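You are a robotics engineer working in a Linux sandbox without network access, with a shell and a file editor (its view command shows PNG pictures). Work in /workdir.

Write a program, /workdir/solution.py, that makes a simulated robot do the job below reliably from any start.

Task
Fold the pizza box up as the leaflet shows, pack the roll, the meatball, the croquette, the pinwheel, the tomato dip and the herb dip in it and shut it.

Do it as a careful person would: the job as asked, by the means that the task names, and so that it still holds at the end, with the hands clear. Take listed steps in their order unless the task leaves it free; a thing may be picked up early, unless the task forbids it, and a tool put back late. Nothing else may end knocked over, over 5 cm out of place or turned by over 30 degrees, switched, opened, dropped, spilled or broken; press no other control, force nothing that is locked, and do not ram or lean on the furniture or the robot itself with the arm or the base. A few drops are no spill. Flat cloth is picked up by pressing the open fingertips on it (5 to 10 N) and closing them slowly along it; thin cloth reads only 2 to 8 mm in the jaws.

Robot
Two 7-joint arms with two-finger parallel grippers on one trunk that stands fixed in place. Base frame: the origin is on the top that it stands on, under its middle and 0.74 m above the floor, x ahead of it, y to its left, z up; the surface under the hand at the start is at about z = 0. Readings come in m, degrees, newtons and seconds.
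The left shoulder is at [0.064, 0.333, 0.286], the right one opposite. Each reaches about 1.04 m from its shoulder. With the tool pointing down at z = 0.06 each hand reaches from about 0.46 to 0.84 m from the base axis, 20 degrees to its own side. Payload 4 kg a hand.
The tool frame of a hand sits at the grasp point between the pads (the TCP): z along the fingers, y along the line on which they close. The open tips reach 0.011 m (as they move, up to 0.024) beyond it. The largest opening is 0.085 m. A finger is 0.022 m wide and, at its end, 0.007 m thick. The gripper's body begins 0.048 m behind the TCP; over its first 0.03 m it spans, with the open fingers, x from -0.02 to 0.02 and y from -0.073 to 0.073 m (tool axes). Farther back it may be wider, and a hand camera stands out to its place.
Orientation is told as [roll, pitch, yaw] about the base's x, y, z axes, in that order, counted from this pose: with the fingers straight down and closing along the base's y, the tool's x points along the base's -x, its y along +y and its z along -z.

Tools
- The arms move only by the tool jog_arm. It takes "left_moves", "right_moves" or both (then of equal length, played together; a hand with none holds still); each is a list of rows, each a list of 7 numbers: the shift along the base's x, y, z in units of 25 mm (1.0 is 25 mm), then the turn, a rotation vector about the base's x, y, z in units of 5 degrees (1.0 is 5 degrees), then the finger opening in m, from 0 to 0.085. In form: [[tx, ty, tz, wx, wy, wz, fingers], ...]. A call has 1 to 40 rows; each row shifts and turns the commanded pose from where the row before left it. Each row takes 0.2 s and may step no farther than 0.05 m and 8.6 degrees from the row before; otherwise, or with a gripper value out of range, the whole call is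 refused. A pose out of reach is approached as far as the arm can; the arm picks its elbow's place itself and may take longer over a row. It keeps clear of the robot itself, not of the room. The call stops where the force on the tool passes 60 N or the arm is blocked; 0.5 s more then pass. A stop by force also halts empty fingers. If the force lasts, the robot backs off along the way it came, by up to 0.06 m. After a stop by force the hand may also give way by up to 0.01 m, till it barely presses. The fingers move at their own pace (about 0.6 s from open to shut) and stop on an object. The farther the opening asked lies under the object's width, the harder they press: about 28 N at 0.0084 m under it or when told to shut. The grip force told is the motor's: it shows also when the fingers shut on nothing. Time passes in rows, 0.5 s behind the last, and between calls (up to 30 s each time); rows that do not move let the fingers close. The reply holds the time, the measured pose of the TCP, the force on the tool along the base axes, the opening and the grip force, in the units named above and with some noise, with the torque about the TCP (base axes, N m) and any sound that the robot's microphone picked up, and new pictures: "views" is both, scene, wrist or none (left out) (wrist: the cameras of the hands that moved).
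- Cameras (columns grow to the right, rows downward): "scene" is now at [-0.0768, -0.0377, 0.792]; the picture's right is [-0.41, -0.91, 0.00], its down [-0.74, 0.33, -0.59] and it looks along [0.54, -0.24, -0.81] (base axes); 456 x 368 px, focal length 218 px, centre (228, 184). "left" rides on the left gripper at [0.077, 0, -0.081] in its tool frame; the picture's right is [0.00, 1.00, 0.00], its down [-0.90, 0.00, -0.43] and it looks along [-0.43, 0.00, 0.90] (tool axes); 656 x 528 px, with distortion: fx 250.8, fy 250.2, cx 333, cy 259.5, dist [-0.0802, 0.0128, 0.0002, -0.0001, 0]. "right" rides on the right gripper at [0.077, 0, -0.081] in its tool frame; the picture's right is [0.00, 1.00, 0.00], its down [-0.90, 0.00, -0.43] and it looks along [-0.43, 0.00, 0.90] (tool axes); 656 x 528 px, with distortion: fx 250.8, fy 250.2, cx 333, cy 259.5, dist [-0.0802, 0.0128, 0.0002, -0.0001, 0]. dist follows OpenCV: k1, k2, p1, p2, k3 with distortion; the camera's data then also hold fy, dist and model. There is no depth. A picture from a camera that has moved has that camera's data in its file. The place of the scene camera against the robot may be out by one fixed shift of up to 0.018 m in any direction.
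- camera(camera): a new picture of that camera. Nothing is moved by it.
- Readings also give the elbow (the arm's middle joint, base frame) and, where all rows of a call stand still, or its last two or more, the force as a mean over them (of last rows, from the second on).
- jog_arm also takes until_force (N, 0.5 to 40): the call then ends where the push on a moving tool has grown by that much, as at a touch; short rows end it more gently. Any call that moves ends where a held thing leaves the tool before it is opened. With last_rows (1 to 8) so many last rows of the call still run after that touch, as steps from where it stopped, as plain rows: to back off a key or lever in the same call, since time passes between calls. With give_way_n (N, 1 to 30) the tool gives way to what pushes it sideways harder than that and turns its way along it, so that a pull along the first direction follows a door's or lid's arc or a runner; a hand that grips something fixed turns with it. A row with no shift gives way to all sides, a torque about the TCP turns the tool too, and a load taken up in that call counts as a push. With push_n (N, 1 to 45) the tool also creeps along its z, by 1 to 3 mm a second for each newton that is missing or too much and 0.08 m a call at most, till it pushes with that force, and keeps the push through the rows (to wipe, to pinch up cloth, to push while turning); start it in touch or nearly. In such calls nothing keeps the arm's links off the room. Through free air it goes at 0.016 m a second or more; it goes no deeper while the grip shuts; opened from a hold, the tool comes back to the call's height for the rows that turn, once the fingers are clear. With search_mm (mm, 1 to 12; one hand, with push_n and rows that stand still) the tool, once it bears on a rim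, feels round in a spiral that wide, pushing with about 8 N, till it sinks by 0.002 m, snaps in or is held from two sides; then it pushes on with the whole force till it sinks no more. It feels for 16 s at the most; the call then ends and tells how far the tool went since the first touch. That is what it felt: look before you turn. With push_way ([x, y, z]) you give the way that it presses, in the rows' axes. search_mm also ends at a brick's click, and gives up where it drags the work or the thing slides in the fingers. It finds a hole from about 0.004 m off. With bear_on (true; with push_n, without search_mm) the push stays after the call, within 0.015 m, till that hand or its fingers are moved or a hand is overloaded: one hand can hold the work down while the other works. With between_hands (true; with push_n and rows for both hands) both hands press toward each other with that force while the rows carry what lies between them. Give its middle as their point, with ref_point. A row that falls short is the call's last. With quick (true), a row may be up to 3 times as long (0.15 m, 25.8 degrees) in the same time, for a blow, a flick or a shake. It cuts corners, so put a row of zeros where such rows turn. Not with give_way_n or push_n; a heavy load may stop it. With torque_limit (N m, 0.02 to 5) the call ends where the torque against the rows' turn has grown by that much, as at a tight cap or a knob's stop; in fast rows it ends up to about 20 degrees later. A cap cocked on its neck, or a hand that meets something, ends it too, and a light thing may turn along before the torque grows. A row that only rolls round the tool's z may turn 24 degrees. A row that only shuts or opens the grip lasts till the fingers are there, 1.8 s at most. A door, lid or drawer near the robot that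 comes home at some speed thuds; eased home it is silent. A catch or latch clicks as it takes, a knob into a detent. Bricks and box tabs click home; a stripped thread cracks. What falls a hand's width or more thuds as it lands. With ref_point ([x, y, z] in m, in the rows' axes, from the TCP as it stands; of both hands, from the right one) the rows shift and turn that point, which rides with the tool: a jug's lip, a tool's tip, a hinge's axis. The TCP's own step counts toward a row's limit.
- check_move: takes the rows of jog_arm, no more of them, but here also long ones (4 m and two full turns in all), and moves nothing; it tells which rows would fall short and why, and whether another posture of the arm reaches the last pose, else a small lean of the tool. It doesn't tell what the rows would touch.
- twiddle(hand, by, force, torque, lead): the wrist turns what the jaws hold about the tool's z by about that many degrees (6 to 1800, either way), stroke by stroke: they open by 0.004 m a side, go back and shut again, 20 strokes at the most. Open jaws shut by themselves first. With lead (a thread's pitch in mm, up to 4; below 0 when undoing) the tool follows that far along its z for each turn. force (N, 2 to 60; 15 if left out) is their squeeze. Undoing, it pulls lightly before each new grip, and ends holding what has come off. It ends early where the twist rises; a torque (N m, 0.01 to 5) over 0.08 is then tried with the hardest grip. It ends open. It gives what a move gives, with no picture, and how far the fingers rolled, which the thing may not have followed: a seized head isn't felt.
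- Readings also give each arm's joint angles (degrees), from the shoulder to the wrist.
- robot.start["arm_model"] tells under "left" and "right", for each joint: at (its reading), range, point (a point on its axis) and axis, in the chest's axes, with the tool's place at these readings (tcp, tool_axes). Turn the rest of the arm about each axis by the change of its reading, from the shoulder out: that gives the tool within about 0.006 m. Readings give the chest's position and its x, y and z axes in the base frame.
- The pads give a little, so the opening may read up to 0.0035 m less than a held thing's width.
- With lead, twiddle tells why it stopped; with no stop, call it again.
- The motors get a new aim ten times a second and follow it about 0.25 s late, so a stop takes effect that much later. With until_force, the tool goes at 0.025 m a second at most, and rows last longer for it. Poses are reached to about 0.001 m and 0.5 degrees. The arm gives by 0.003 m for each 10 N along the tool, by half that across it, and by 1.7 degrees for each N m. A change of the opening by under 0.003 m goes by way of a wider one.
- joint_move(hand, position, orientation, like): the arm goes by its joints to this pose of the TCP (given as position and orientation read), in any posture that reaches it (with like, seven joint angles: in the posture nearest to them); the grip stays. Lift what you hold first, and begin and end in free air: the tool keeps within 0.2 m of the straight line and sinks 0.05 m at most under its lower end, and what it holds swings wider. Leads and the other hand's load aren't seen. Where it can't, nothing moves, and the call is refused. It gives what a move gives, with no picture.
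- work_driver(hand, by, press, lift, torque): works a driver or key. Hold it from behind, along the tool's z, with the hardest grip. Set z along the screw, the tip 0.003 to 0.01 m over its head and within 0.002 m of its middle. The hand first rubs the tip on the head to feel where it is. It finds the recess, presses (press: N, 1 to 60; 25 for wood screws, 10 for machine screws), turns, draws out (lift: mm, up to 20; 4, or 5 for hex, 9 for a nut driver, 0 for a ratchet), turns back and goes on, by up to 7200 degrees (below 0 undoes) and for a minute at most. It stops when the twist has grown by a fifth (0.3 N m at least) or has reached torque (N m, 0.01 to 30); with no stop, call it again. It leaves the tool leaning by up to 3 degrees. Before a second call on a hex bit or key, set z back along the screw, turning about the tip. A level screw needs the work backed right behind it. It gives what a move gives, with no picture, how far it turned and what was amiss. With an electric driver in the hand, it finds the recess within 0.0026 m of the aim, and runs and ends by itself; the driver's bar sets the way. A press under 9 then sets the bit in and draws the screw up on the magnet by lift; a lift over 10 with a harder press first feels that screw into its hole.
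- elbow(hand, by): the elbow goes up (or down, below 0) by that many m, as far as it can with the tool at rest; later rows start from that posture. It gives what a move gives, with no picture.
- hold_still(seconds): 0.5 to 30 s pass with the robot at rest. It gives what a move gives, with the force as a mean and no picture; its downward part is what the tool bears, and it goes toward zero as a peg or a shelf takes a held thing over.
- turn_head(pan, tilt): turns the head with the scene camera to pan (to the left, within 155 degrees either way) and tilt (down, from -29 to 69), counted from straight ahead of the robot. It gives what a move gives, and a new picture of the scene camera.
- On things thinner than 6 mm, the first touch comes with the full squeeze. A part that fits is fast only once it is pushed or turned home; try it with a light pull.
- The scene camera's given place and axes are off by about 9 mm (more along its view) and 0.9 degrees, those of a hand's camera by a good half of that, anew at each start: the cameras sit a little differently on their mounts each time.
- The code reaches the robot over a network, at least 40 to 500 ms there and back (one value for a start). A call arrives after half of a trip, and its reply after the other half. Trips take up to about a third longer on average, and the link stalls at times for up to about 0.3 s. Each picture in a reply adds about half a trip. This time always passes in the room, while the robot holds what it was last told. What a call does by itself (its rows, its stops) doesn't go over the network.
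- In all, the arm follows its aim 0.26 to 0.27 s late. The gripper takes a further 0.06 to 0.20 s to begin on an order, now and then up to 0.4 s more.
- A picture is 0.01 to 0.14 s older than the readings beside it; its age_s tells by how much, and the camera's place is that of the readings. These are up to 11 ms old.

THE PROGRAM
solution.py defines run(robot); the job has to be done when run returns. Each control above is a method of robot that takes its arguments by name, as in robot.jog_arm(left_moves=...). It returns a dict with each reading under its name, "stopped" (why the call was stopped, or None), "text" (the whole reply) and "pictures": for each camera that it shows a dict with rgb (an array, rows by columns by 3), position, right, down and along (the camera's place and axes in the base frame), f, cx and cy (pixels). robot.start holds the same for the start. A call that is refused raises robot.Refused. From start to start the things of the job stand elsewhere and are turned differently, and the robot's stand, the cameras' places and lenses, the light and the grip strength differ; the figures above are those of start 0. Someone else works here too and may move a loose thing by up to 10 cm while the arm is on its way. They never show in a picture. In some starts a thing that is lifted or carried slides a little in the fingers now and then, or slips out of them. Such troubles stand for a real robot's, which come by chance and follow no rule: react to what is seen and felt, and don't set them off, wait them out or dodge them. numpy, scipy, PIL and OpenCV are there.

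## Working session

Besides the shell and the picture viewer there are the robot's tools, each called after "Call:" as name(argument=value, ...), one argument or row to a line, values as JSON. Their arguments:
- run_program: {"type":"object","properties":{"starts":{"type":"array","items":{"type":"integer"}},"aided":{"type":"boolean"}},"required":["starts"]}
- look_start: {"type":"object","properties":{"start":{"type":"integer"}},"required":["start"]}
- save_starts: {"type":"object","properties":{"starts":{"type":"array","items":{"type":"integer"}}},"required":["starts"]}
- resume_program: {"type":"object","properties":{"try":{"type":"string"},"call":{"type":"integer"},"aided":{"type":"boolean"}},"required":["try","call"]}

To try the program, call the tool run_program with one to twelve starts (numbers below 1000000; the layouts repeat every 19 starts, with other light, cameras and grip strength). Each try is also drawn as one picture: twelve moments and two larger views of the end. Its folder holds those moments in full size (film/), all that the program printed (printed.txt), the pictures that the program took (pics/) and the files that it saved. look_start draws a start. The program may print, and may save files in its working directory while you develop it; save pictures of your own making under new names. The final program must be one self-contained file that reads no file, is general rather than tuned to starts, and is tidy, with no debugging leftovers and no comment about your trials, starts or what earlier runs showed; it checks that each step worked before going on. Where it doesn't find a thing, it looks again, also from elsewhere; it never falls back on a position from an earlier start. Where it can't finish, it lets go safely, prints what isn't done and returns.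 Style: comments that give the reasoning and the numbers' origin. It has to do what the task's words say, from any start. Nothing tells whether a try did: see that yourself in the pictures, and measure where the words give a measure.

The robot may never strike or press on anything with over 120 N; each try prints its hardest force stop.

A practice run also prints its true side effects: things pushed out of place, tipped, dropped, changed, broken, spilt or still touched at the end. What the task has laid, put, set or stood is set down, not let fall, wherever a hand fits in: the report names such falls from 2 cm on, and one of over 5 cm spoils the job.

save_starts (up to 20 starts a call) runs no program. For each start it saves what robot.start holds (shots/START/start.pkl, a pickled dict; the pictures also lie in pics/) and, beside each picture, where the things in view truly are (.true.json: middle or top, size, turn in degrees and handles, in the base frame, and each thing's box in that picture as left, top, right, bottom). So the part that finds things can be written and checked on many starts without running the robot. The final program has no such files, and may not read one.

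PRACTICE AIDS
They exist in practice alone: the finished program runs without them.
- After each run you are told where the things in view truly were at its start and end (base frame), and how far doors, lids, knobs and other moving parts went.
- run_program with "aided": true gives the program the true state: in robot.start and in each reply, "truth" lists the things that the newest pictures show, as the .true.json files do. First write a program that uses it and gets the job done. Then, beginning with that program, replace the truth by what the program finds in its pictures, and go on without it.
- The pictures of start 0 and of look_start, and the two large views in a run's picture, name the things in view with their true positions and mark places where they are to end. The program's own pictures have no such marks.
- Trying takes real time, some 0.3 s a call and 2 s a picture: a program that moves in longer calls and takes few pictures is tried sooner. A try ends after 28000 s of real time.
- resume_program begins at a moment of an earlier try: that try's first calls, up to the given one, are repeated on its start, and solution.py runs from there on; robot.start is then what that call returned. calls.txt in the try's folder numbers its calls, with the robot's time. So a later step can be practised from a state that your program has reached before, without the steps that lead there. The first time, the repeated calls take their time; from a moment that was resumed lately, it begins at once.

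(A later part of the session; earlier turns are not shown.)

```bash
cd /workdir && cat src/h_plan.py src/i_worker.py
```

```text
# ---------------------------------------------------------------- where to do each step

NEEDED = 10.0  # The margin that a plan leaves, since the box creeps by some mm under each fold.
AMPLE = 25.0
Choice = namedtuple("Choice", "margin hand route helps")


def choices(arms, step, box, avoid):
    """For each hand and route, the margin with which the step can be done, and that of each help."""
    if step.action == "pack":
        avoid = box.balls()
    ranked = [(min(arms.ease(hand, box.pose(*keys), avoid).min() for keys in step.key_poses[route]), hand, route)
              for hand in HANDS for route in step.routes[hand]]
    helpers = {}
    for ease, hand, route in sorted(ranked, key=lambda entry: -entry[0]):
        helps = []
        for phase, poses in enumerate(step.help_poses if ease > 0 else ()):
            if (hand, phase) not in helpers:
                poses = box.pose(*poses)
                backed = np.where(poses.tip[..., 2] < 15, arms.room.inside(arms.room.table, poses.tip) - 10, np.inf)
                helpers[hand, phase] = (np.minimum(arms.ease(OTHER[hand], poses, avoid), backed).min(-1),
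                                        postures(OTHER[hand], poses)[1])
            margins, balls = helpers[hand, phase]
            margins = np.where(step.fitting[route][phase], margins, -99)
            margins[margins > 0] = np.minimum(margins[margins > 0], gaps(
                balls[margins > 0], swept(hand, box.pose(*step.key_poses[route][phase]))).min(-1))
            helps.append(margins)
        yield ease, Choice(min([ease] + [margins.max() for margins in helps]), hand, route, helps)


def best_margin(arms, step, box, avoid):
    best = -99.0
    for ease, choice in choices(arms, step, box, avoid):
        best = max(best, choice.margin)
        if best >= min(ease, AMPLE):
            break
    return best


class Ways:
    """The places to which the box can be slid from where it stands, and the ways there."""

    def __init__(self, room, box, avoid):
        self.room, self.avoid = room, avoid
        points = box.at((0, 0), 0).points()
        cells = np.round(points / (22, 22, 30))
        self.points = np.vstack([points[np.unique(cells, axis=0, return_index=True)[1]], *box.at((0, 0), 0).outlines()])
        # A flat blank offers no hold to turn it by.
        turns = np.arange(0, 360, 6) if wall_grips(box) else [0]
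        start = vec(*box.origin[:2], box.yaw)
        axes = [np.arange(low + (value - low) % 20, high, 20) for value, low, high in
                zip(start, np.minimum(start[:2] - 1, (120, -520)), np.maximum(start[:2] + 1, (540, 520)))]
        self.nodes = np.stack(np.meshgrid(*axes, box.yaw + np.array(turns), indexing="ij"), -1)
        numbers = np.arange(self.nodes.size // 3).reshape(self.nodes.shape[:3])
        self.spaces = np.concatenate([self.space(sheet.reshape(-1, 3)) for sheet in self.nodes])
        self.nodes = self.nodes.reshape(-1, 3)
        first = self.nearest(start)
        costs = np.where(self.spaces < min(self.spaces[first], 4) - 4, np.inf, 1 + np.maximum(20 - self.spaces, 0) ** 2 / 16)
        padded = np.pad(np.pad(numbers, [(1, 1), (1, 1), (0, 0)], "edge"), [(0, 0), (0, 0), (1, 1)], "wrap")
        links = []
        for shift in list(itertools.product((0, 1, 2), repeat=3))[:13]:
            a, b = numbers.ravel(), padded[tuple(slice(k, k + n) for k, n in zip(shift, numbers.shape))].ravel()
            usable = np.isfinite(costs[a] + costs[b]) & (a != b) & (len(turns) > 1 or shift[2] == 1)
            a, b = a[usable], b[usable]
            links.append((self.apart(self.nodes[a], self.nodes[b]) * (costs[a] + costs[b]) / 2, a, b))
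        lengths, a, b = map(np.concatenate, zip(*links))
        self.lengths, self.before = dijkstra(sparse.csr_matrix((lengths, (a, b)), (len(costs),) * 2), False, first, True)

    @staticmethod
    def apart(a, b):
        """Between places (x, y, yaw); a degree moves the card by about 2.5."""
        return np.hypot(norm((a - b)[..., :2]), 2.5 * wrap((a - b)[..., 2]))

    def nearest(self, place):
        return np.argmin(self.apart(self.nodes, place))

    def space(self, places):
        """For each place, how far the card is from all else and from hanging too far over the table's edge."""
        points = self.points @ np.swapaxes(turn(Z, places[:, 2]), 1, 2) + (places * vec(1, 1, 0))[:, None]
        low, high = points[:, self.points[:, 2] < 45], points[:, self.points[:, 2] > 25]
        spaces = [self.room.space(low), self.room.clearance(high), self.room.inside(self.room.table, low) + 110,
                  self.room.inside(self.room.table, np.stack([places, points.mean(1)], 1)) - 65]
        spaces += [norm((low - ball[:3])[..., :2]) - ball[3] for ball in self.avoid]
        return np.hstack(spaces).min(1)

    def between(self, a, b):
        return np.linspace(a, np.r_[b[:2], a[2] + wrap(b[2] - a[2])], int(self.apart(a, b) / 8) + 2)

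    def to(self, goal):
        """Close places along a way to the goal that runs straight wherever there is room."""
        chain = [self.nearest(goal)]
        if np.isinf(self.lengths[chain[0]]):
            raise Failed("no free way for the box")
        while self.before[chain[0]] >= 0:
            chain.insert(0, self.before[chain[0]])
        stops, way, here = np.vstack([self.nodes[chain], goal]), [self.nodes[chain[:1]]], 0
        spaces = np.minimum(self.space(stops), 18)
        while here < len(stops) - 1:
            there = next((k for k in range(len(stops) - 1, here + 1, -1)
                          if self.space(self.between(stops[here], stops[k])).min() > spaces[here:k + 1].min() - 1), here + 1)
            way.append(self.between(stops[here], stops[there])[1:])
            here = there
        return np.vstack(way)


def wall_grips(box):
    """Ways to take hold of the walls that stand upright, in the box's own frame."""
    walls = [name for name in SIDES if box.folds[name] > 65] + ["front wall"] * int(box.folds["inner wall"] > 80)
    return [BLANK.crease(name, along).pose((-3.4 * (name == "front wall"), 0, 15 + lean / 5), down(camera, lean, toward),
                                           26 + 80 * abs(cosd(box.folds[name])))
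            for name in walls for along in (0, -45, 45) for camera in (90, 270)
            for lean, toward in ((0, 0), (20, 90), (20, 270))]


def run_at(arms, groups, box, avoid):
    """The steps that can be done one after the other with the box at this place, and a score for the place."""
    done, least = [], AMPLE
    for group in groups:
        margins = np.array([best_margin(arms, step, box, avoid) for step in group])
        able = margins >= NEEDED
        if group[-1].action == "shut_lid" and not able.all():
            # The box isn't to be moved once it is packed.
            able[:] = False
        done += [step for step, can in zip(group, able) if can]
        least = margins[able].min(initial=least)
        if not able.all():
            return done, len(done) + .4 * np.clip(1 + (margins[~able] - NEEDED) / 60, 0, 1).mean() + .4 * least / AMPLE
        for step in group:
            box = box.folded(step.folds)
    return done, len(done) + .4 * least / AMPLE


def plan_stations(arms, groups, box, avoid):
    """Places for the box, each with the way there and as long a run of steps as the two arms can do there."""
    stations, random = [], np.random.default_rng(0)
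    way, steps = vec(*box.origin[:2], box.yaw)[None], run_at(arms, groups, box, avoid)[0]
    while True:
        stations.append((box, way, steps))
        for step in steps:
            box = box.folded(step.folds)
        groups = [rest for rest in ([step for step in group if step not in steps] for group in groups) if rest]
        if not groups:
            return stations
        ways, tried = Ways(arms.room, box, avoid), {}
        open_places = np.flatnonzero(np.isfinite(ways.lengths) & (ways.spaces > 12))
        # Random places first, then ever closer neighbours of the best.
        for count, parents, spread in ((160, 0, 0), (10, 6, 80), (10, 3, 45), (10, 2, 30), (10, 1, 30)):
            best = sorted(tried, key=lambda node: -tried[node][1])[:parents]
            for near in [open_places[ways.apart(ways.nodes[open_places], ways.nodes[node]) < spread]
                         for node in best] or [open_places]:
                for node in random.permutation(np.setdiff1d(near, list(tried)))[:count]:
                    steps, score = run_at(arms, groups, box.at(ways.nodes[node, :2], ways.nodes[node, 2]), avoid)
                    tried[node] = steps, score - min(ways.lengths[node], 3000) / 10000
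        node = max(tried, key=lambda node: tried[node][1] + 9 * bool(tried[node][0]), default=None)
        if node is None or not tried[node][0]:
            raise Failed("there is no place where the arms can " + groups[0][0].name)
        way, steps = ways.to(ways.nodes[node]), tried[node][0]
        box = box.at(ways.nodes[node, :2], ways.nodes[node, 2])


# ---------------------------------------------------------------- looking, moving about and handling things

HIGH = 350.0
# Places (x, y toward the arm's own side, the camera's side) from which the hands look over the table.
PARKED = (340, 400, -90)
INNER_LOOKOUTS = [PARKED, (450, 250, 10), (380, -60, -90), (250, -20, 180), (450, 60, 60)]
OUTER_LOOKOUTS = [(330, 650, -90), (170, 640, 90)]


def lookout(hand, x, y, camera):
    return Pose(vec(x, y * SIDE[hand], HIGH), down(camera * SIDE[hand]), 0.0)


class Worker:
    """The robot with what it knows of the table, and the moves that all steps are made of."""

    def __init__(self, robot):
        self.robot, self.room = robot, Room()
        self.arms = Arms(robot, self.room)
        self.mounts, self.things, self.packed = {}, {}, []
        self.box = BLANK
        self.hover = HIGH
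        self.holder = None  # The hand that has to stay where it is.

    def view(self, camera):
        return View(self.robot.camera(camera=camera)["pictures"][camera], self.mounts[camera],
                    np.vstack([BODY] + [self.arms.balls(hand) for hand in HANDS]))

    def tour(self, hand, places):
        """Views from those of the places that the room allows; the hand ends parked."""
        views = []
        for pose in [lookout(hand, *place) for place in places]:
            if self.arms.ease(hand, [pose])[0] > 0:
                self.approach(hand, pose)
                views.append(self.view(hand))
        self.approach(hand, lookout(hand, *PARKED))
        return views

    def survey(self):
        """Find the blank, correct the cameras by it, find the things and map the table."""
        arms, raising = self.arms, {}
        for hand in HANDS:
            # Farther than 540 from its shoulder an arm can't get its hand that high.
            outward = (arms.told[hand].tip - SHOULDER[hand]) * vec(1, 1, 0)
            raising[hand] = [shifted(raised(arms.told[hand], HIGH), -unit(outward) * max(0, norm(outward) - 540))._replace(w=0)]
        arms.trace_both(raising, pace=12)
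        for _ in range(3):
            self.mounts = {camera: Mount(camera) for camera in HANDS + ("scene",)}
            for hand in HANDS:
                self.tour(hand, [])
            arms.reply = self.robot.turn_head(pan=0, tilt=62)
            tours = [self.tour(hand, INNER_LOOKOUTS) for hand in HANDS] + [[self.view("scene")]]
            views = sum(tours, [])
            for tour in tours[:2]:
                sight_fingertips(tour)
            for view in views:
                view.mask_robot()
            box, met = fit_box(search_box(BLANK, [tour[0] for tour in tours]), views, 8, RIGID, calibrate=True)
            if met > .8:
                break
        else:
            raise Failed("the flat blank was not found")
        self.box = Box(box.origin, box.yaw)
        self.room.survey(views, self.box, {})
        for hand in HANDS:
            if self.box.origin[1] * SIDE[hand] > 0:
                views += self.tour(hand, OUTER_LOOKOUTS)
        self.find(views, dict.fromkeys(KINDS, (self.box.origin, 450)), 15)
        if "croquette" in self.things:
            # Drawings on the leaflet are as brown as most of the food, but none is as orange as the croquette.
            self.find(views, {name: (self.things["croquette"].origin, 115) for name in KINDS if KINDS[name].foot}, 15)
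        for name in KINDS.keys() - self.things.keys():
            self.seek(name, self.box.origin)
        self.room.survey(views, self.box, self.things)

    def find(self, views, near, off_card=0):
        """Update the places of the things in `near`; returns the names of those that were seen."""
        card = self.box.points()
        found = find_things(views, near, lambda point: norm((card - point)[:, :2]).min() >= off_card
                            and self.room.inside(self.room.table, point) > 0)
        self.things.update(found)
        return found.keys()

    def last_seen(self, reach=5):
        return {name: (frame.origin, reach) for name, frame in self.things.items()}

    def seek(self, name, point):
        """Look for a thing from all sides."""
        for hand in HANDS:
            self.tour(hand, [])
        views = sum((self.tour(hand, OUTER_LOOKOUTS + INNER_LOOKOUTS) for hand in HANDS), [self.view("scene")])
        if name not in self.find(views, {**self.last_seen(), name: (point, 300)}):
            raise Failed("the %s was not found" % name)

    def look(self, expected=None, doubt=4.0):
        """Fit the box to new pictures; `expected` has the folds that should have changed. Returns all folds."""
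        guess = self.box.folded(expected or {})
        doubts = {name: 15 if name in (expected or {}) else 4 if guess.folds[name] else .05 for name in CREASES}
        views = [self.view(camera) for camera in self.mounts]
        box, met = fit_box(guess, views, doubt, doubts)
        # A right fit meets over 0.9 of the outline. Else the card may not have folded, or the box has moved.
        halfway = guess.folded({name: (guess.folds[name] + self.box.folds[name]) / 2 for name in CREASES})
        starts = [guess] + [halfway, self.box] * bool(expected) if met < .93 else []
        for start in starts + ([search_box(guess, views)] if met < .7 else []):
            other, other_met = fit_box(start, views, doubt + 5, doubts)
            if other_met > met + .02:
                box, met = other, other_met
        self.box = Box(box.origin, box.yaw, {name: box.folds[name] for name in CREASES if doubts[name] > 1})
        if norm(box.origin - guess.origin) + 2 * abs(wrap(box.yaw - guess.yaw)) > 15 + 3 * doubt:
            raise Failed("the box is not where it was")
        return self.box.folds

    def placed(self, poses):
        return [self.box.pose(*pose) for pose in poses]

    def thing_balls(self, *but):
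        return np.array([(*frame.origin[:2], 8, KINDS[name].length / 2 + 4) for name, frame in self.things.items()
                         if name not in (*but, *self.packed)]).reshape(-1, 4)

    def rise(self, hand):
        arms = self.arms
        pose = arms.told[hand]._replace(tip=arms.measured(hand).tip)
        if self.holder == hand:
            # The push is taken off along the way it came, so that the card isn't dragged.
            self.holder = None
            arms.trace(hand, [pose], pace=4, rest=0)
        pose = arms.told[hand]
        heights = [z for z in (self.hover, (self.hover + HOVER) / 2) if arms.ease(hand, [raised(pose, z)])[0] > 0]
        if pose.tip[2] < (heights + [HOVER])[0] - 1:
            arms.move(hand, raised(pose, (heights + [HOVER])[0]))

    def make_way(self, hand, needed):
        """Take this hand aside if it is near the balls `needed`."""
        if gaps(self.arms.balls(hand)[:, :3], needed) < 35:
            try:
                self.retreat(hand, needed, 70)
            except Blocked:
                self.retreat(OTHER[hand], needed, 200)
                self.retreat(hand, needed, 70)

    def retreat(self, hand, needed, distance):
        """Take a hand about that far from the balls `needed`, from the other arm and from the box."""
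        arms = self.arms
        self.rise(hand)
        needed = np.vstack([needed, arms.balls(OTHER[hand]), self.box.balls()])
        places = [Frame(SHOULDER[hand][:2], yaw).pose((r, 0, z), down(camera), arms.told[hand].w)
                  for yaw in range(-90, 91, 15) for r in (270, 340, 410, 480) for z in (130, 220, 330)
                  for camera in (-120, -60, 0, 60, 120)]
        places = [place for place, ease in zip(places, arms.ease(hand, places)) if ease > 15]
        joints, balls, _ = postures(hand, places)
        merit = np.minimum([gaps(some, needed) for some in balls], distance)
        merit -= np.abs(joints - arms.joints(hand)).max(1) / 10
        arms.travel(hand, [places[k] for k in np.argsort(-merit)[:40]], HOVER, [self.box.balls()])

    def approach(self, hand, pose):
        """Bring a hand to hover over a pose."""
        arms, goal = self.arms, raised(pose, self.hover)
        self.rise(hand)
        if self.holder != OTHER[hand]:
            self.make_way(OTHER[hand], swept(hand, [pose, goal]))
        if abs(arms.told[hand].w - pose.w) > 1:
            arms.move(hand, arms.told[hand]._replace(w=pose.w), rest=2)
        floor = min(goal.tip[2], arms.told[hand].tip[2])
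        try:
            arms.travel(hand, [goal], floor, [self.box.balls()])
        except Blocked:
            self.retreat(OTHER[hand], swept(hand, [pose, goal]), 200)
            arms.travel(hand, [goal], floor, [self.box.balls()])

    def press(self, hand, pose, force):
        """Press straight down at the pose with that force.

        The arm gives by 1 for each 2 to 4.5 N, and as it does it shoves sideways, where it is softer still.
        """
        aim = shifted(pose, -force / 4.5 * Z)
        for _ in range(8):
            self.arms.trace(hand, [aim], pace=4, rest=3)
            excess = self.arms.force(hand) - force * Z
            if norm(excess) < 1.5 + .07 * force:
                break
            aim = shifted(aim, np.clip(excess / vec(2, 2, 2.8), -8, 8))
        if excess[2] < -.4 * force:
            raise Failed("the hand met nothing to press on")

    def bear_on(self, hand, local, force):
        """Set a hand on the box at a pose in the box's frame, after a last look, and press."""
        self.approach(hand, self.box.pose(*local))
        self.look()
        self.arms.move(hand, shifted(self.box.pose(*local), 4 * Z))
        self.press(hand, self.box.pose(*local), force)
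        self.holder = hand

    def follow(self, grips, way):
        """The hand and grip that can follow the box farthest along the way, and how many of its places that is."""
        best = []
        for hand, grip in itertools.product(HANDS, grips):
            poses = stack([Frame(place[:2], place[2]).pose(*grip) for place in way])
            eases = np.minimum.accumulate(np.minimum(*(self.arms.ease(hand, raised(poses, z), self.thing_balls())
                                                       for z in (0, HOVER))))
            count = np.sum(eases > 3)
            merit = min(eases[count - 1], AMPLE) - 100 * (1 + grip.R[2, 2]) - norm(grip.tip - vec(0, 60, 0)) / 30
            best.append((count, merit, hand, grip))
        count, _, hand, grip = max(best, key=lambda entry: entry[:2])
        if count < 2:
            raise Failed("no hand can move the box")
        return hand, grip, count

    def move_box(self, goal):
        """Slide the box over the table to the place (x, y, yaw)."""
        arms, self.hover = self.arms, HOVER
        for _ in range(10):
            card = self.box.at((0, 0), 0).balls()
            grips = [grip for grip in wall_grips(self.box) if gaps(hand_balls(stack([grip, raised(grip, HOVER)])), card).min() > 5]
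            here = vec(*self.box.origin[:2], self.box.yaw)
            goal = goal if grips else np.r_[goal[:2], here[2]]
            if Ways.apart(here, goal) < 7:
                return
            way = Ways(self.room, self.box, self.thing_balls()).to(goal)
            for hand in HANDS:
                self.rise(hand)
            if not grips:
                self.drag(way[:9])
                continue
            hand, grip, count = self.follow(grips, way)
            boxes = [self.box.at(place[:2], place[2]) for place in way[:count]]
            poses = [box.pose(grip.tip, grip.R) for box in boxes]
            self.make_way(OTHER[hand], np.vstack([swept(hand, poses[::-6])] + [box.balls()[::3] for box in boxes[::-6]]))
            self.approach(hand, self.box.pose(*grip))
            self.look()
            arms.move(hand, self.box.pose(*grip))
            if arms.grip(hand, 0) < 1.5:
                raise Failed("the fingers missed the wall")
            arms.trace(hand, poses[1:], pace=14)
            arms.grip(hand, 26)
            self.box = boxes[-1]
            self.rise(hand)
            self.look(doubt=8)
        raise Failed("the box does not follow")

    def drag(self, way):
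        """Drag the flat blank under the fingertips, which slip so that it follows 0.7 of their stroke."""
        stroke = (way[-1] - way[0]) * vec(1, 1, 0) / .7
        grips = [hold(u, v, CARD, lean, toward, camera, 60) for u, v in ((0, 0), (0, 30), (0, -30), (45, 0), (-45, 0))
                 for lean, camera in ((0, 0), (20, 0), (20, 180)) for toward in range(0, 360, 45)]
        hand, grip, count = self.follow(grips, np.linspace(way[0], way[0] + stroke, 9))
        stroke *= (count - 1) / 8
        self.make_way(OTHER[hand], swept(hand, [shifted(self.box.pose(*grip), stroke * t) for t in (0, 1)]))
        self.bear_on(hand, grip, 25)
        self.arms.trace(hand, [shifted(self.arms.told[hand], stroke)], pace=8)
        self.box = self.box.at(self.box.origin + .7 * stroke, self.box.yaw)
        self.rise(hand)
        self.look(doubt=15)

    def grasp(self, name, hand, grip, place=None):
        """The best pose for that grip on a thing where it lies, or at another place, and its margin."""
        place, kind = place or self.things[name], KINDS[name]
        poses = [with_opening(place.child((0, 0), yaw).pose(*grip), kind.width + 16)
                 for yaw in range(0, 360, 15 if kind.width == kind.length else 180)]
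        avoid = np.vstack([self.thing_balls(name), self.box.balls(8)])
        # The map is too coarse for the last 30 down to the tray.
        margins = np.min([self.arms.ease(hand, raised(stack(poses), z), avoid) for z in (45, 90)]
                         + [gaps(hand_balls(stack(poses)), avoid) + 15], 0)
        best = np.argmax(np.minimum(margins, AMPLE) - np.abs(postures(hand, poses)[0][:, 6]) / 100)
        return poses[best], margins[best]

    def usable_grips(self, name, place=None):
        """For each hand the grips with which it can take a thing: the upright one if possible."""
        upright, *leaning = grips(name)
        return {hand: [upright] if self.grasp(name, hand, upright, place)[1] > 5 else
                [grip for grip in leaning if self.grasp(name, hand, grip, place)[1] > 5] for hand in HANDS}

    def lower(self, hand, pose, force, pace):
        """Go down toward the pose till something is touched; returns whether it was."""
        start = self.arms.told[hand]
        count = min(int(norm(pose.tip - start.tip) / pace) + 1, 40)
        return bool(self.arms.send({hand: [blend(start, pose, (k + 1) / count) for k in range(count)]}, until_force=force))

    def check_held(self, hand, name):
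        if not KINDS[name].width - 12 < self.arms.measured(hand).w < KINDS[name].length + 5:
            raise Failed("the %s is not between the fingers" % name)

    def pick_up(self, name, hand, grip):
        for _ in range(4):
            self.approach(hand, self.grasp(name, hand, grip)[0])
            if name not in self.find([self.view(hand)], {other: place for other, place in self.last_seen().items()
                                                         if KINDS[other].paint == KINDS[name].paint}):
                self.seek(name, self.things[name].origin)
            pose, margin = self.grasp(name, hand, grip)
            if margin < 0:
                raise Failed("the %s is out of this hand's reach" % name)
            here = self.arms.told[hand]
            if norm((pose.tip - here.tip)[:2]) < 10 and norm(turn_between(here.R, pose.R)) < 35:
                break
        else:
            raise Failed("the %s does not stay in one place" % name)
        self.arms.move(hand, raised(pose, 45))
        if self.lower(hand, pose, 5, 4):
            raise Failed("the fingers came down on something")
        self.arms.grip(hand, 0)
        self.check_held(hand, name)
        self.arms.load = hand, name, self.arms.told[hand]

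    def carry(self, goal):
        """Take the load to over the goal. It stays as low as it can, where a slip does little harm."""
        arms, (hand, name, _) = self.arms, self.arms.load
        goal = with_opening(goal, 0)
        way = arms.way(hand, [raised(pose, HOVER) for pose in (arms.told[hand], arms.told[hand], goal)])
        tops = np.vstack([self.box.points(), COARSE.points()[self.room.heights > 0]
                          + Z * self.room.heights[self.room.heights > 0, None]]
                         + [ball[:3] + turn(Z, np.arange(0, 360, 45)) @ vec(20, 0, 30) for ball in self.thing_balls(name)])
        avoid = np.vstack([arms.balls(OTHER[hand]), self.box.balls()])
        gone = np.r_[0, np.cumsum(norm(np.diff(way.tip, axis=0)))]
        options = []
        for bend in itertools.product(range(-150, 151, 50), repeat=2):
            tips = way.tip * vec(1, 1, 0) + sind(180 * gone / max(gone[-1], 1))[:, None] * vec(*bend, 0)
            # The thing hangs 12.5 under the fingertips and passes 13 over whatever lies within 55 of them.
            needed = np.array([tops[norm((tops - tip)[:, :2]) < 55, 2].max(initial=0) for tip in tips]) + 25.5
            tips[:, 2] = (needed - norm(tips[:, None] - tips)).max(1)
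            margin = arms.ease(hand, way._replace(tip=tips), avoid).min()
            options.append((min(margin, 8) * 50 - tips[:, 2].mean() - norm(vec(*bend)) / 10, margin, tips))
        _, margin, tips = max(options, key=lambda option: option[0])
        if margin > 0:
            arms.trace(hand, [Pose(tip, R, 0) for tip, R in zip(tips, way.R)], pace=16, rest=0)
        else:
            self.approach(hand, goal)
        self.check_held(hand, name)

    def set_down(self, pose):
        """Lower the load at the pose until it stands, and let go."""
        arms, (hand, name, _) = self.arms, self.arms.load
        pose = with_opening(pose, 0)
        arms.move(hand, raised(pose, arms.told[hand].tip[2]))
        if self.lower(hand, shifted(pose, 9 * Z), 6, 5) and arms.told[hand].tip[2] > pose.tip[2] + 18:
            raise Failed("something is in the way of the " + name)
        self.lower(hand, shifted(pose, -7 * Z), 2.5, 1.2)
        self.check_held(hand, name)
        arms.load = None
        self.things[name] = Frame((*pose.tip[:2], KINDS[name].foot), azimuth(pose.R[:, 0]))
        arms.grip(hand, arms.measured(hand).w + 11)
        self.rise(hand)
```

```bash
cd /workdir && cat src/j_job.py dev/harness.py dev/x1.py
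```

```text
# ---------------------------------------------------------------- the job

class Job(Worker):
    def __init__(self, robot):
        super().__init__(robot)
        self.folding, self.closing = folding_steps(), closing_steps()
        self.done = []
        self.tries = 0

    def take_up(self, step):
        """Choose a hand, a route and the other hand's poses for a step."""
        arms, options = self.arms, []
        for _, choice in choices(arms, step, self.box, self.thing_balls()):
            if choice.margin <= 0:
                continue
            other, helps = OTHER[choice.hand], []
            start = self.box.pose(*choice.route.legs[0][0])
            merit = min(choice.margin, AMPLE) - np.abs(postures(choice.hand, start)[0] - arms.joints(choice.hand)).max() / 90
            for phase, margins in enumerate(choice.helps):
                poses = stack(self.placed([poses[0] for poses in step.helps[phase]]))
                # A hand that holds the box already had best stay, and the more upright it is the better it presses.
                stays = self.bears_at(other, poses) & (margins > 6)
                merits = (np.minimum(margins, min(choice.margin, AMPLE)) + 15 * stays - 20 * (1 + poses.R[:, 2, 2])
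                          - np.abs(postures(other, poses)[0] - arms.joints(other)).max(1) / 180 - 99 * (margins <= 0))
                merit += merits.max() - min(choice.margin, AMPLE)
                helps.append(step.helps[phase][np.argmax(merits)])
            options.append((merit, choice.hand, choice.route, helps))
        if not options:
            raise Failed("the arms cannot do this where the box stands")
        return max(options, key=lambda option: option[0])[1:]

    def bears_at(self, hand, poses):
        here = self.arms.measured(hand)
        return ((self.holder == hand) & (norm(poses.tip - here.tip) < 12)
                & (np.abs(poses.R - self.arms.told[hand].R).max((-1, -2)) < .1))

    def begin(self, step, force=42):
        """Have one hand hold the box down and the other hover where it starts to work."""
        hand, route, helps = self.take_up(step)
        other, spot = OTHER[hand], helps[0][0]
        if not self.bears_at(other, self.box.pose(*spot)):
            self.rise(hand)
            self.bear_on(other, spot, force)
        self.approach(hand, self.box.pose(*route.legs[0][0]))
        if self.holder != other:
            # The holding hand had to let this one pass.
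            self.holder = hand
            self.bear_on(other, spot, force)
        self.look()
        return hand, route, helps

    def finish(self, step, hand, **least):
        """Lift the hand and see that the creases rest at these angles at least."""
        self.rise(hand)
        folds = self.look(step.folds)
        for name, angle in least.items():
            if folds[name] < angle:
                raise Failed("the %s rests at only %.0f degrees" % (name, folds[name]))

    def prise(self, hand, route, length, push):
        """Lift a flat panel by friction on its 3 mm edge, so far that it stays off the table."""
        arms = self.arms
        frame = self.box.child(route.crease.origin, route.crease.yaw)
        arms.move(hand, pusher(frame, route.camera, length + 7, -.7))
        bite, angle = .4 * push, 0
        while angle < 60:
            # The arm is stiffer upward than sideways, so it is told to bite less that way.
            z = (length - .4 * bite) * sind(angle) - .7
            arms.trace(hand, [pusher(frame, route.camera, (length - bite) * cosd(angle) - .5 * bite * sind(angle), z)],
                       rest=3)
            force = arms.force(hand) @ frame.R
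            felt = np.hypot(force[0], force[2]) if angle else force[0]
            if bite > 28 or angle and felt < 2:
                break
            angle += 7 if angle or felt > .87 * push else 0
            bite += np.clip(.6 * (push - felt), -3, 4)
            frame = frame.child((0, .4 * force[1]))
        arms.trace(hand, [pusher(frame, route.camera, length + 9, max(z, 2))], pace=8, rest=0)
        if angle < 45:
            raise Failed("the fingers slipped off the card's edge")

    def push_up(self, step, length):
        """Get under the step's panel and push it along its route."""
        hand, route, _ = self.begin(step)
        if self.box.folds[step.subject] < 14:
            # A crease yields at 0.19 N m, and with a friction of 0.55 a push of 15 N gives that with a margin.
            self.prise(hand, route, length, 15 + self.tries)
            self.look({step.subject: 22})
        poses = self.placed(route.legs[0])
        self.arms.trace(hand, poses, pace=7, rest=1)
        return hand, poses

    def fold_side(self, step):
        arms = self.arms
        hand, poses = self.push_up(step, 39.5)
        low, depth = poses[-1].tip[2], 0
        while arms.measured(hand).tip[2] > low + 1 and arms.force(hand)[2] < 30 and depth < 16:
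            depth += np.clip(arms.measured(hand).tip[2] - low, 1.5, 4)
            arms.trace(hand, [shifted(poses[-1], -depth * Z)], rest=3)
        arms.trace(hand, poses[-2:-7:-1], pace=9, rest=0)
        self.finish(step, hand, **{step.subject: 75})

    def loosen(self, step):
        hand, poses = self.push_up(step, 32)
        self.arms.trace(hand, [raised(poses[0], 20)], pace=9, rest=0)
        self.finish(step, hand, **{step.subject: 12})

    def fold_ear(self, step):
        hand, route, _ = self.begin(step)
        stroke, back = map(self.placed, route.legs)
        self.arms.move(hand, stroke[0])
        self.arms.trace(hand, stroke, pace=9)
        self.arms.trace(hand, back, pace=9, rest=0)
        self.finish(step, hand, **{step.subject: 68})

    def straighten(self, step):
        """Folding the ears pulls the sides open, and the front wall won't roll over unless they are upright."""
        hand, route, _ = self.begin(step)
        self.arms.move(hand, *self.placed(route.legs[0]))
        self.finish(step, hand, **{step.subject: 78})

    def raise_front(self, step):
        hand, route, _ = self.begin(step)
        if 2 * self.box.folds["front wall"] + self.box.folds["wall top"] + self.box.folds["inner wall"] < 10:
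            # Under 8.5 N the fingers slip. Over 12.7 N the strip buckles at its last crease, which then takes
            # more than its share of the roll, so that the tabs end too high to lock.
            self.prise(hand, route, 63.5, 10.3 + .5 * self.tries)
        self.approach(hand, self.box.pose(*route.legs[1][0]))
        self.look({"front wall": 7, "wall top": 6, "inner wall": 1})
        poses = self.placed(route.legs[1])
        self.arms.move(hand, poses[0])
        self.arms.trace(hand, poses + poses[:3:-1], pace=8)
        self.finish(step, hand, **{"front wall": 22})

    def lock_front(self, step):
        arms = self.arms
        hand, route, _ = self.begin(step)
        if self.box.folds["wall top"] + self.box.folds["inner wall"] < 90:
            roll = self.placed(route.legs[0])
            arms.move(hand, roll[0])
            arms.trace(hand, roll, pace=6)
        arms.move(hand, self.box.pose(*route.legs[1][0]), rest=2)
        self.look({"front wall": 50, "wall top": 56, "inner wall": 22})
        arms.trace(hand, self.placed(route.legs[1]), pace=5, rest=5)
        # Both walls with an ear between them measure 9.3; tabs that stick on the floor leave about 18.
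        squeezed, clicks = arms.measured(hand).w < 13, arms.clicks

        def jaws(*points):
            return self.placed([hook(route.crease, route.camera, out, z, 0, w) for out, z, w in points])

        arms.trace(hand, jaws((-3, 20, 0), (-3, 2, 0)), pace=5)
        arms.trace(hand, jaws(*[(10, 13, 28)] * 4, (10, 70, 28), *[(-4, 70, 0)] * 4, (-4, 48, 0)), pace=8)
        if not squeezed:
            raise Failed("the inner wall did not come up against the front wall")
        self.press(hand, jaws((-4, 42, 0))[0], 18)
        self.finish(step, hand, **({} if arms.clicks >= clicks + 2 else {"front wall": 83}))

    def raise_back(self, step):
        arms = self.arms
        hand, route, _ = self.begin(step, 30)
        take, swing = map(self.placed, route.legs)
        arms.move(hand, *take)
        if arms.grip(hand, 0) < 1.5:
            raise Failed("the fingers missed the flap")
        arms.trace(hand, swing, pace=6)
        arms.grip(hand, 60)
        arms.move(hand, shifted(arms.told[hand], -45 * arms.told[hand].R[:, 2]))
        self.finish(step, hand, **{"back wall": 25})

    def fold_flap(self, step):
        arms = self.arms
        hand, route, _ = self.begin(step, 30)
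        tip_over, squeeze = map(self.placed, route.legs)
        arms.move(hand, tip_over[1])
        arms.trace(hand, tip_over[2:] + squeeze, pace=6, rest=5)
        arms.grip(hand, 75)
        arms.move(hand, shifted(arms.told[hand], -60 * arms.told[hand].R[:, 2]))
        self.finish(step, hand, flap=80)

    def fold_wings(self, step):
        hand, route, (other,) = self.take_up(step)
        legs = {hand: route.legs[0], OTHER[hand]: other}
        for hand in HANDS:
            self.rise(hand)
        for hand, leg in legs.items():
            self.approach(hand, self.box.pose(*leg[0]))
            self.holder = hand
        self.look()
        self.arms.trace_both({hand: self.placed(leg + leg[::-1]) for hand, leg in legs.items()}, pace=7)
        self.box = self.box.folded(step.folds)
        for hand in HANDS:
            self.rise(hand)
        self.look(step.folds, doubt=10)

    def pack(self, step):
        name = step.subject
        hand, route, _ = self.take_up(packing_step(name, self.usable_grips(name)))
        self.rise(OTHER[hand])
        self.make_way(OTHER[hand], swept(hand, self.placed(route.legs[0])))
        self.pick_up(name, hand, route.grip)
        self.carry(self.box.pose(*route.legs[0][0]))
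        self.look()
        self.set_down(self.box.pose(*route.legs[0][0]))
        self.packed.append(name)

    def tuck_wings(self, step):
        arms = self.arms
        hand, route, (_, squeeze) = self.begin(step, 16)
        other, over = OTHER[hand], self.placed(route.legs[0])
        arms.move(hand, over[0])
        arms.trace(hand, over, pace=6)
        # The lid no longer pushes the box along, so the holding hand can go to the other wing.
        arms.move(other, shifted(arms.told[other], 18 * Z), shifted(arms.told[other], self.box.R @ vec(0, -45, 35)))
        self.box = self.box.folded({"back wall": 90, "lid": 40})
        beside = shifted(squeeze[0], np.sign(squeeze[0].tip) * X * 25)
        arms.travel(other, self.placed([beside]), HOVER, [self.box.balls()])
        self.look()
        arms.move(other, self.box.pose(*squeeze[0]))
        arms.trace_both({hand: self.placed(route.legs[1]), other: self.placed(squeeze)}, pace=6)
        self.rise(other)
        self.finish(step, hand, lid=55)

    def shut_lid(self, step):
        hand, route, _ = self.take_up(step)
        self.approach(hand, self.box.pose(*route.legs[0][0]))
        self.look()
        for pose in self.placed(route.legs[0]):
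            self.arms.trace(hand, [pose], pace=6)
            if norm(self.arms.force(hand)) > 25:
                raise Failed("the lid is blocked")
        self.finish(step, hand, lid=84)

    def clear_way(self, stations):
        """Set aside the dips that stand where the box or the hands will need to be."""
        card = np.vstack([box.at(place[:2], place[2]).points() for box, way, _ in stations for place in way[::-3]])
        taken = np.ones(COARSE.shape, bool)
        taken[tuple(np.round(COARSE.index(card)).astype(int).T)] = False
        # The fingers work up to 50 beside the card.
        away = ndimage.distance_transform_edt(taken, COARSE.cell) - 50
        last = stations[-1][0].folded({"back wall": 43, "lid": 10, "flap": 96})
        points, self.hover = COARSE.points().reshape(-1, 3), 90
        for name in [name for name in self.things if not KINDS[name].foot]:
            present = look_up(away, COARSE.index(self.things[name].origin[None]))[0]
            if present > 35:
                continue
            room = np.min([away.ravel(), self.room.space(points) - 10, self.room.inside(self.room.table, points) - 20]
                          + [norm(points - ball[:3]) - ball[3] - 10 for ball in self.thing_balls(name)]
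                          + [norm(points - foot[:3]) - foot[3] - 70 for foot in BODY[BODY[:, 2] == 0]], 0)
            merit = np.minimum(room, 55) - norm(points - self.things[name].origin) / 60
            sources = self.usable_grips(name)
            for index in [index for index in np.argsort(-merit)[::3] if room[index] > max(present, 22)]:
                place = Frame(points[index])
                able = [(hand, grip) for hand in HANDS for grip in sources[hand] if self.grasp(name, hand, grip, place)[1] > 12]
                if able and best_margin(self.arms, packing_step(name, self.usable_grips(name, place)), last, None) > 8:
                    hand, grip = able[0]
                    goal = self.grasp(name, hand, grip, place)[0]
                    self.make_way(OTHER[hand], swept(hand, [goal]))
                    self.pick_up(name, hand, grip)
                    self.carry(goal)
                    self.set_down(goal)
                    break

    def let_go(self):
        """Put back what is in the hand, let go of the card and draw the hands back."""
        arms = self.arms
        if arms.load:
            hand, name, source = arms.load
            if arms.measured(hand).w > KINDS[name].width - 12:
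                self.carry(source)
                self.set_down(source)
            else:
                self.things[name] = Frame((*arms.told[hand].tip[:2], KINDS[name].foot))
                arms.load = None
        for hand in sorted(HANDS, key=lambda hand: hand == self.holder):
            if arms.measured(hand).w > arms.told[hand].w + 1.5:
                arms.grip(hand, min(arms.measured(hand).w + 20, OPEN))
            self.rise(hand)

    def remaining(self):
        packing = [packing_step(name, self.usable_grips(name)) for name in KINDS if name in self.things]
        return [rest for rest in ([step for step in group if step.name not in self.done]
                                  for group in self.folding + [packing + self.closing]) if rest]

    def work(self):
        """Plan and do what remains; after a mishap let go, look and plan anew."""
        self.survey()
        for mishaps in itertools.count():
            try:
                if mishaps:
                    self.let_go()
                    self.look(doubt=15)
                stations = plan_stations(self.arms, self.remaining(), self.box, self.thing_balls("tomato dip", "herb dip"))
                self.clear_way(stations)
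                for _, way, steps in stations:
                    self.move_box(way[-1])
                    for step in steps:
                        self.do(step)
                return
            except Failed as failure:
                self.tries += 1
                if self.tries > 3 or mishaps > 12:
                    raise
                print("Trying again:", failure)

    def do(self, step):
        self.hover = step.hover
        getattr(self, step.action)(step)
        self.done.append(step.name)
        self.tries = 0


# ---- development harness
import pickle, sys, time, zlib
np.set_printoptions(precision=1,suppress=True,linewidth=200)
_log=open('log.txt','w'); _pics=open('views.pkl','wb')
def note(*a): print(*[round(float(x),1) if isinstance(x,(float,np.floating)) else x for x in a],file=_log,flush=True)
class Spy:
    def __init__(s,robot): s.r=robot; s.start=robot.start; s.Refused=robot.Refused; s.n=0; s.job=None; s.seen={}; s.recent=[]
    def __getattr__(s,name):
        def call(**kw):
            s.n+=1
            try: r=getattr(s.r,name)(**kw)
            except s.Refused as e:
                note(f'#{s.n} REFUSED',name,e); raise
            if name in('jog_arm','joint_move'):
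                j=s.job; j.arms.reply=r; f=sys._getframe(1)
                while f.f_locals.get('self') is j.arms: f=f.f_back
                B=j.box; t=f'#{s.n} {r["clock"]:.0f}s {f.f_code.co_name} '
                quiet=True
                for h in HANDS:
                    if h+'_moves' in kw or kw.get('hand')==h:
                        m=j.arms.measured(h); F=B.R.T@j.arms.force(h)
                        t+=f'{h[0]}{B.local(m.tip)} '+(f'w{m.w:.1f} F{F} ' if name=='jog_arm' else f'JM{np.round(j.arms.joints(h)).astype(int)}')
                        quiet&=norm(F)<2 or f.f_code.co_name=='press'
                ex=[l[:140] for l in r['text'].split('\n') if not l.startswith(('left_','right_','clock','chest','head','stops so')) and 'joints allow' not in l]
                note(('!' if ex else '.' if quiet else '-')+t,*ex)
            for c,p in (r.get('pictures') or {}).items():
                s.seen.update({t['name']:t for t in r.get('truth') or []}); s.recent.append(s.n)
                pickle.dump(dict(n=s.n,name=c,cam=dict(p,rgb=cv2.imencode('.jpg',p['rgb'][...,::-1],[1,96,cv2.IMWRITE_JPEG_SAMPLING_FACTOR,cv2.IMWRITE_JPEG_SAMPLING_FACTOR_444])[1]),truth=r.get('truth'),reply={k:v for k,v in s.job.arms.reply.items() if k not in('pictures','truth')}),_pics); _pics.flush()
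            return r
        return call
def true_box(seen):
    b=seen.get('pizza box')
    if not b: return None
    P=[(vec(0,-1.75),b['centre'])]+[(vec(*v),seen['pizza box '+n][k]) for n,k,v in (('inside','top',(0,0)),('left side','pivot',(-96.5,-1.75)),('right side','pivot',(96.5,-1.75)),('front wall','pivot',(0,-78.2)),('back wall','pivot',(0,74.7))) if 'pizza box '+n in seen]
    a=np.array([p[0] for p in P]);c=np.array([p[1][:2] for p in P])*1000
    ys=b['yaw']+np.linspace(-.5,.5,21); e=[np.var(c-a@turn(Z,y)[:2,:2].T,0).sum()+.1*(y-b['yaw'])**2 for y in ys]; y=ys[np.argmin(e)]
    return Box((c-a@turn(Z,y)[:2,:2].T).mean(0),y,{k[10:].replace('lid ',''):v['now'] for k,v in seen.items() if k.startswith('pizza box') and 'now' in v})
def _ab(n): return ''.join(x[0] for x in n.split()).upper()
_fit=fit_box; _fits=[]
def fit_box(*a,**k):
    r=_fit(*a,**k); _fits.append(r); return r
_look=Worker.look; _last={}
def look(self,expected=None,*a,**k):
    s=self.robot; s.seen={}; s.recent=[]; _fits.clear(); before=self.box
    try: return _look(self,expected,*a,**k)
    finally:
        b=self.box; T=true_box(s.seen)
        pickle.dump(dict(look=s.n,views=list(s.recent),before=(before.origin,before.yaw,before.folds),expected=expected,args=(a,k),mounts={c:vars(m) for c,m in self.mounts.items()},after=(b.origin,b.yaw,b.folds)),_pics); _pics.flush()
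        t=f'L#{s.n} ({b.origin[0]:.0f},{b.origin[1]:.0f},{b.yaw:.1f}) met'+'/'.join(f'{f[1]*100:.0f}' for f in _fits)
        if T: t+=f' err{T.local(b.origin)[:2]} {wrap(b.yaw-T.yaw):.1f}'
        for n in CREASES:
            tr=T.folds[n] if T and any(q[10:].replace('lid ','')==n for q in s.seen) else None
            if abs(b.folds[n]-_last.get(n,0))>5 or n in (expected or {}) or (tr is not None and abs(tr-b.folds[n])>7): _last[n]=b.folds[n]; t+=f' {_ab(n)}={b.folds[n]:.0f}'+('' if tr is None else f'({tr:.0f})')
        note(t)
Worker.look=look
_find=Worker.find
def find(self,views,near,*a):
    r=_find(self,views,near,*a); S=self.robot.seen
    note(f'T#{self.robot.n}',*[f"{n[:3]}({f.origin[0]:.0f},{f.origin[1]:.0f})"+(f"e{norm((f.origin-np.array(S[n]['centre'])*1000)[:2]):.1f}"+(f"y{(f.yaw-S[n]['yaw']+90)%180-90:.0f}" if n=='croquette' else '') if n in S else '') for n,f in self.things.items() if n in r])
    return r
Worker.find=find
_plan=plan_stations
def plan_stations(*a):
    t=time.process_time(); st=_plan(*a)
    note(f'PLAN {time.process_time()-t:.0f}s',' | '.join(f"({b.origin[0]:.0f},{b.origin[1]:.0f},{b.yaw:.0f}) {len(ss)}" for b,w,ss in st)); return st
_trace=Arms.trace
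def trace(self,hand,poses,*a,**k):
    if sys._getframe(1).f_code.co_name not in DETAIL: return _trace(self,hand,poses,*a,**k)
    for p in poses:
        _trace(self,hand,[p],*a,**k); s=self.robot; s.seen={}
        for c in HANDS: s.camera(camera=c)
        F={k[10:].replace('lid ',''):v['now'] for k,v in s.seen.items() if k.startswith('pizza box') and 'now' in v}
        note('  ',*[f'{_ab(n)}={v:.0f}' for n,v in F.items() if abs(v-_last.get('t'+n,0))>1.5]); _last.update({'t'+n:v for n,v in F.items() if abs(v-_last.get('t'+n,0))>1.5})
Arms.trace=trace
_hist={}
def mark(j,name):
    note(f'== {name} at call {j.robot.n}')
    P=lambda f:(f.origin,f.yaw)
    if 'room' not in _hist: _hist['room']=(j.room.table,j.room.free.clip(-99,99).astype(np.int8),j.room.heights.astype(np.int16))
    _hist[j.robot.n]=dict(n=j.robot.n,box=(*P(j.box),j.box.folds),things={k:P(f) for k,f in j.things.items()},mounts={c:dict(vars(m)) for c,m in j.mounts.items()},told={h:tuple(p) for h,p in j.arms.told.items()},plain=dict(done=list(j.done),holder=j.holder,hover=j.hover))
    pickle.dump(_hist,open('hist.pkl','wb'))
def _wrap(name,label):
    f=getattr(Job,name)
    def g(self,*a):
        n=self.robot.n
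        try: r=f(self,*a)
        except Failed as e: note(f'FAILED #{self.robot.n}',label(*a),':',e); raise
        if self.robot.n>n: mark(self,label(*a))
        if STOP and STOP in label(*a): raise SystemError('stop')
        return r
    setattr(Job,name,g)
def _restore(j):
    d,room=pickle.loads(zlib.decompress(RESUME)); j.robot.n=d['n']; j.box=Box(*d['box']); j.things={k:Frame(*f) for k,f in d['things'].items()}
    for c,m in d['mounts'].items(): vars(j.mounts.setdefault(c,Mount(c))).update(m)
    j.arms.told={h:Pose(*p) for h,p in d['told'].items()}; vars(j).update(d['plain'])
    j.room.table=room[0]; j.room.free=room[1].astype(float); j.room.heights=room[2]; j.room.set_heights(room[2])
if RESUME: Job.survey=_restore
_wrap('do',lambda s:s.name); _wrap('survey',lambda:'survey'); _wrap('clear_way',lambda s:'cleared'); _wrap('move_box',lambda g:'moved')
def run(robot):
    import traceback, resource
    spy=Spy(robot); j=spy.job=Job(spy)
    try: j.work(); note('DONE')
    except Exception as e: note('EXC',repr(e),[f'{f.name}:{f.lineno}' for f in traceback.extract_tb(e.__traceback__)][1:])
    note('END',f'{j.arms.reply["clock"]:.0f}s cpu {time.process_time():.0f} mem {resource.getrusage(0).ru_maxrss//1024}')
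def lock_front(self, step):
    arms=self.arms
    hand, route, _ = self.begin(step)
    P=lambda *pts: self.placed([hook(route.crease, route.camera, o, z, 0, 0) for o,z in pts])
    H=lambda *pts: self.placed([hook(route.crease, route.camera, *p) for p in pts])
    roll=P((88,40),(47,62),(7,68),(-10,62),(-22,50),(-30,41),(-37,31),(-35,22),(-28,14),(-22,11),(-34,22),(-30,66),(-3,95))
    arms.move(hand, roll[0]); _trace(arms,hand, roll[1:], pace=6)
    arms.move(hand, *H((50, 90, 30, 70)), rest=2)
    self.look({"front wall": 47, "wall top": 56, "inner wall": 32})
    _trace(arms,hand,H((50,25,30,70),(25,27,30,70)),pace=6)
    arms.trace(hand,H((2,37,30,70),(2,37,30,36),(2,37,30,36),(2,32,15,33),(2,27,5,30),(2,20,0,24),(2,10,0,24),(2,11,0,17),(1,13,0,10),(-3,15,0,0),(-3,15,0,0)),pace=5)
    z=15
    while arms.measured(hand).w>11 and z<28:
        z+=2.5; arms.trace(hand,H((-3,z,0,0)),rest=4)
    z=arms.measured(hand).tip[2]
    arms.trace(hand,H((-3,z-3,0,0),(-3,z-7,0,0),(-.5,z-7,0,5),(-.5,z-7,0,5),(1,z-7,0,8.2),(1,z-7,0,8.2),(11,z-7,0,28),(11,z-7,0,28),(11,60,0,28),(-4,60,0,0),(-4,60,0,0),(-4,46,0,0),(-4,42,0,0),(-4,37,0,0),(-4,60,0,0)),pace=5)
    raise SystemError
Job.lock_front=lock_front
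```

```bash
cd /workdir && ls runs | tail -12 && cat lg lc ld && ./ld 058_14 0 9999 | cut -c1-200 | head -60; ls
```

```text
053_start17
053_start8
054_start14
055_start14
056_start0
056_start11
056_start14
056_start17
056_start4
056_start8
057_start14
058_start14
#!/bin/bash
# lg RUN [from [to]] : log without quiet lines; lg -s RUNS.. : summary
cd /workdir
if [ "$1" = -s ]; then shift; for r in "$@"; do for d in runs/${r}_*; do echo "## $(basename $d): $(grep -c '^== ' $d/log.txt) marks; $(grep '^== ' $d/log.txt | tail -1)"; grep -E '^(FAILED|EXC|DONE|END)|REFUSED' $d/log.txt | cut -c1-200; done; done; exit; fi
awk -v a=${2:-0} -v b=${3:-99999} -v all=$4 '{if(match($0,/#[0-9]+/))n=substr($0,RSTART+1,RLENGTH-1)+0; if(n>=a&&n<=b&&(all!=""||substr($0,1,1)!="."))print}' runs/${1/_/_start}/log.txt | sed 's/  */ /g; s/\[ /[/g; s/ \]/]/g' | cut -c1-230
#!/bin/bash
# compact log
/workdir/lg $1 $2 $3 $4 | sed -E 's/ [0-9]+s ([a-z_]+)/ \1/; s/ w0\.[0-9]//; s/the commanded pose.*//' | cut -c1-150
#!/bin/bash
/workdir/lg $1 $2 $3 all | cut -c1-110 | awk '/^ /{printf "%s",$0;next}{printf "\n%s",$0}' | sed -E 's/ [0-9]+s [a-z_]+//' | grep -E '=|FAIL|click'
== survey at call 336
L#343 (400,259,36.3) met97 err[0.5 0.6] 0.2 FW=24(25) WT=22(30) IW=13(1) LS=88 LFE=93 LBE=90(90) RS=88(87) RFE
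L#350 (400,258,36.0) met83/84/88/87 err[0.1 0.1] -0.1 FW=46(47) WT=30(50) IW=45(19)
-#352 r[0. -50.5 55.8] w70.7 F[-0.7 -2.8 -0.8]  IW=19 WT=50 FW=86 RBE=91 RS=87 LFE=89 RFE=89
-#355 r[0.8 -65.4 48.2] w35.9 F[-0.8 -1. 2.1]  WT=52 RFE=91 LFE=92
-#361 r[0.5 -66.2 38.1] w31.9 F[-0.9 -3.1 2.1]  WT=73 IW=26 LBE=90
-#364 r[1.2 -65.9 31.1] w30.0 F[-0.7 -0.5 2.8]  WT=86 IW=31 FW=88 LS=88
-#367 r[-0.2 -67.6 23.4] w25.4 F[1. 0.7 3.7]  WT=97 IW=40 RS=90 LS=90
-#371 l[41.5 24.3 3.9] w0.1 F[-4. 1.4 46.] r[1.2 -68.2 16.4] w25.0 F[-3. -1.8 6.5]  IW=48
-#374 r[1.4 -71.1 16.] w19.8 F[-1.9 -0.4 5.4]  IW=59
-#377 r[1.5 -72. 16.6] w18.3 F[-1.8 2. 0.8]  WT=92 IW=67
-#380 r[1.6 -72.5 16.8] w17.4 F[1. 4.3 -2.7]  WT=88 IW=73
-#383 r[1.5 -72.7 16.8] w16.8 F[0.6 3.5 -2.]  WT=85 IW=79
-#386 r[1.3 -76.1 18.] w9.6 F[3.2 0.9 -3.]  WT=72 IW=109 FW=90 RS=88 LS=88
-#398 r[1.3 -76.2 17.6] w9.6 F[-2.1 0. 6.2]  WT=73 IW=107
-#401 r[1.1 -76.3 12.4] w9.6 F[1.6 -2.3 -0.2]  WT=77 IW=104
.#407 r[0.8 -74.9 12.4] w28.1 F[0.2 -0.3 -0.3]  IW=101
.#425 r[0.5 -73.2 43.7] w0.1 F[0.2 -0.1 0.3]  WT=79
!#428 r[0.5 -73.1 43.2] w0.1 F[-0.9 0.8 5.7] heard: click, click WT=81 IW=98
__pycache__
data
dev
ed.py
g.py
geo.py
k0.py
last.py
lc
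ld
lg
maps.py
mk.sh
off.py
old
pics
runs
shots
solution.py
src
start0
t1.py
t10.py
t11.py
t12.py
t13.py
t2.py
t3.py
t4.py
t5.py
t6.py
t7.py
t8.py
t9.py
tab.py
vo.py
```

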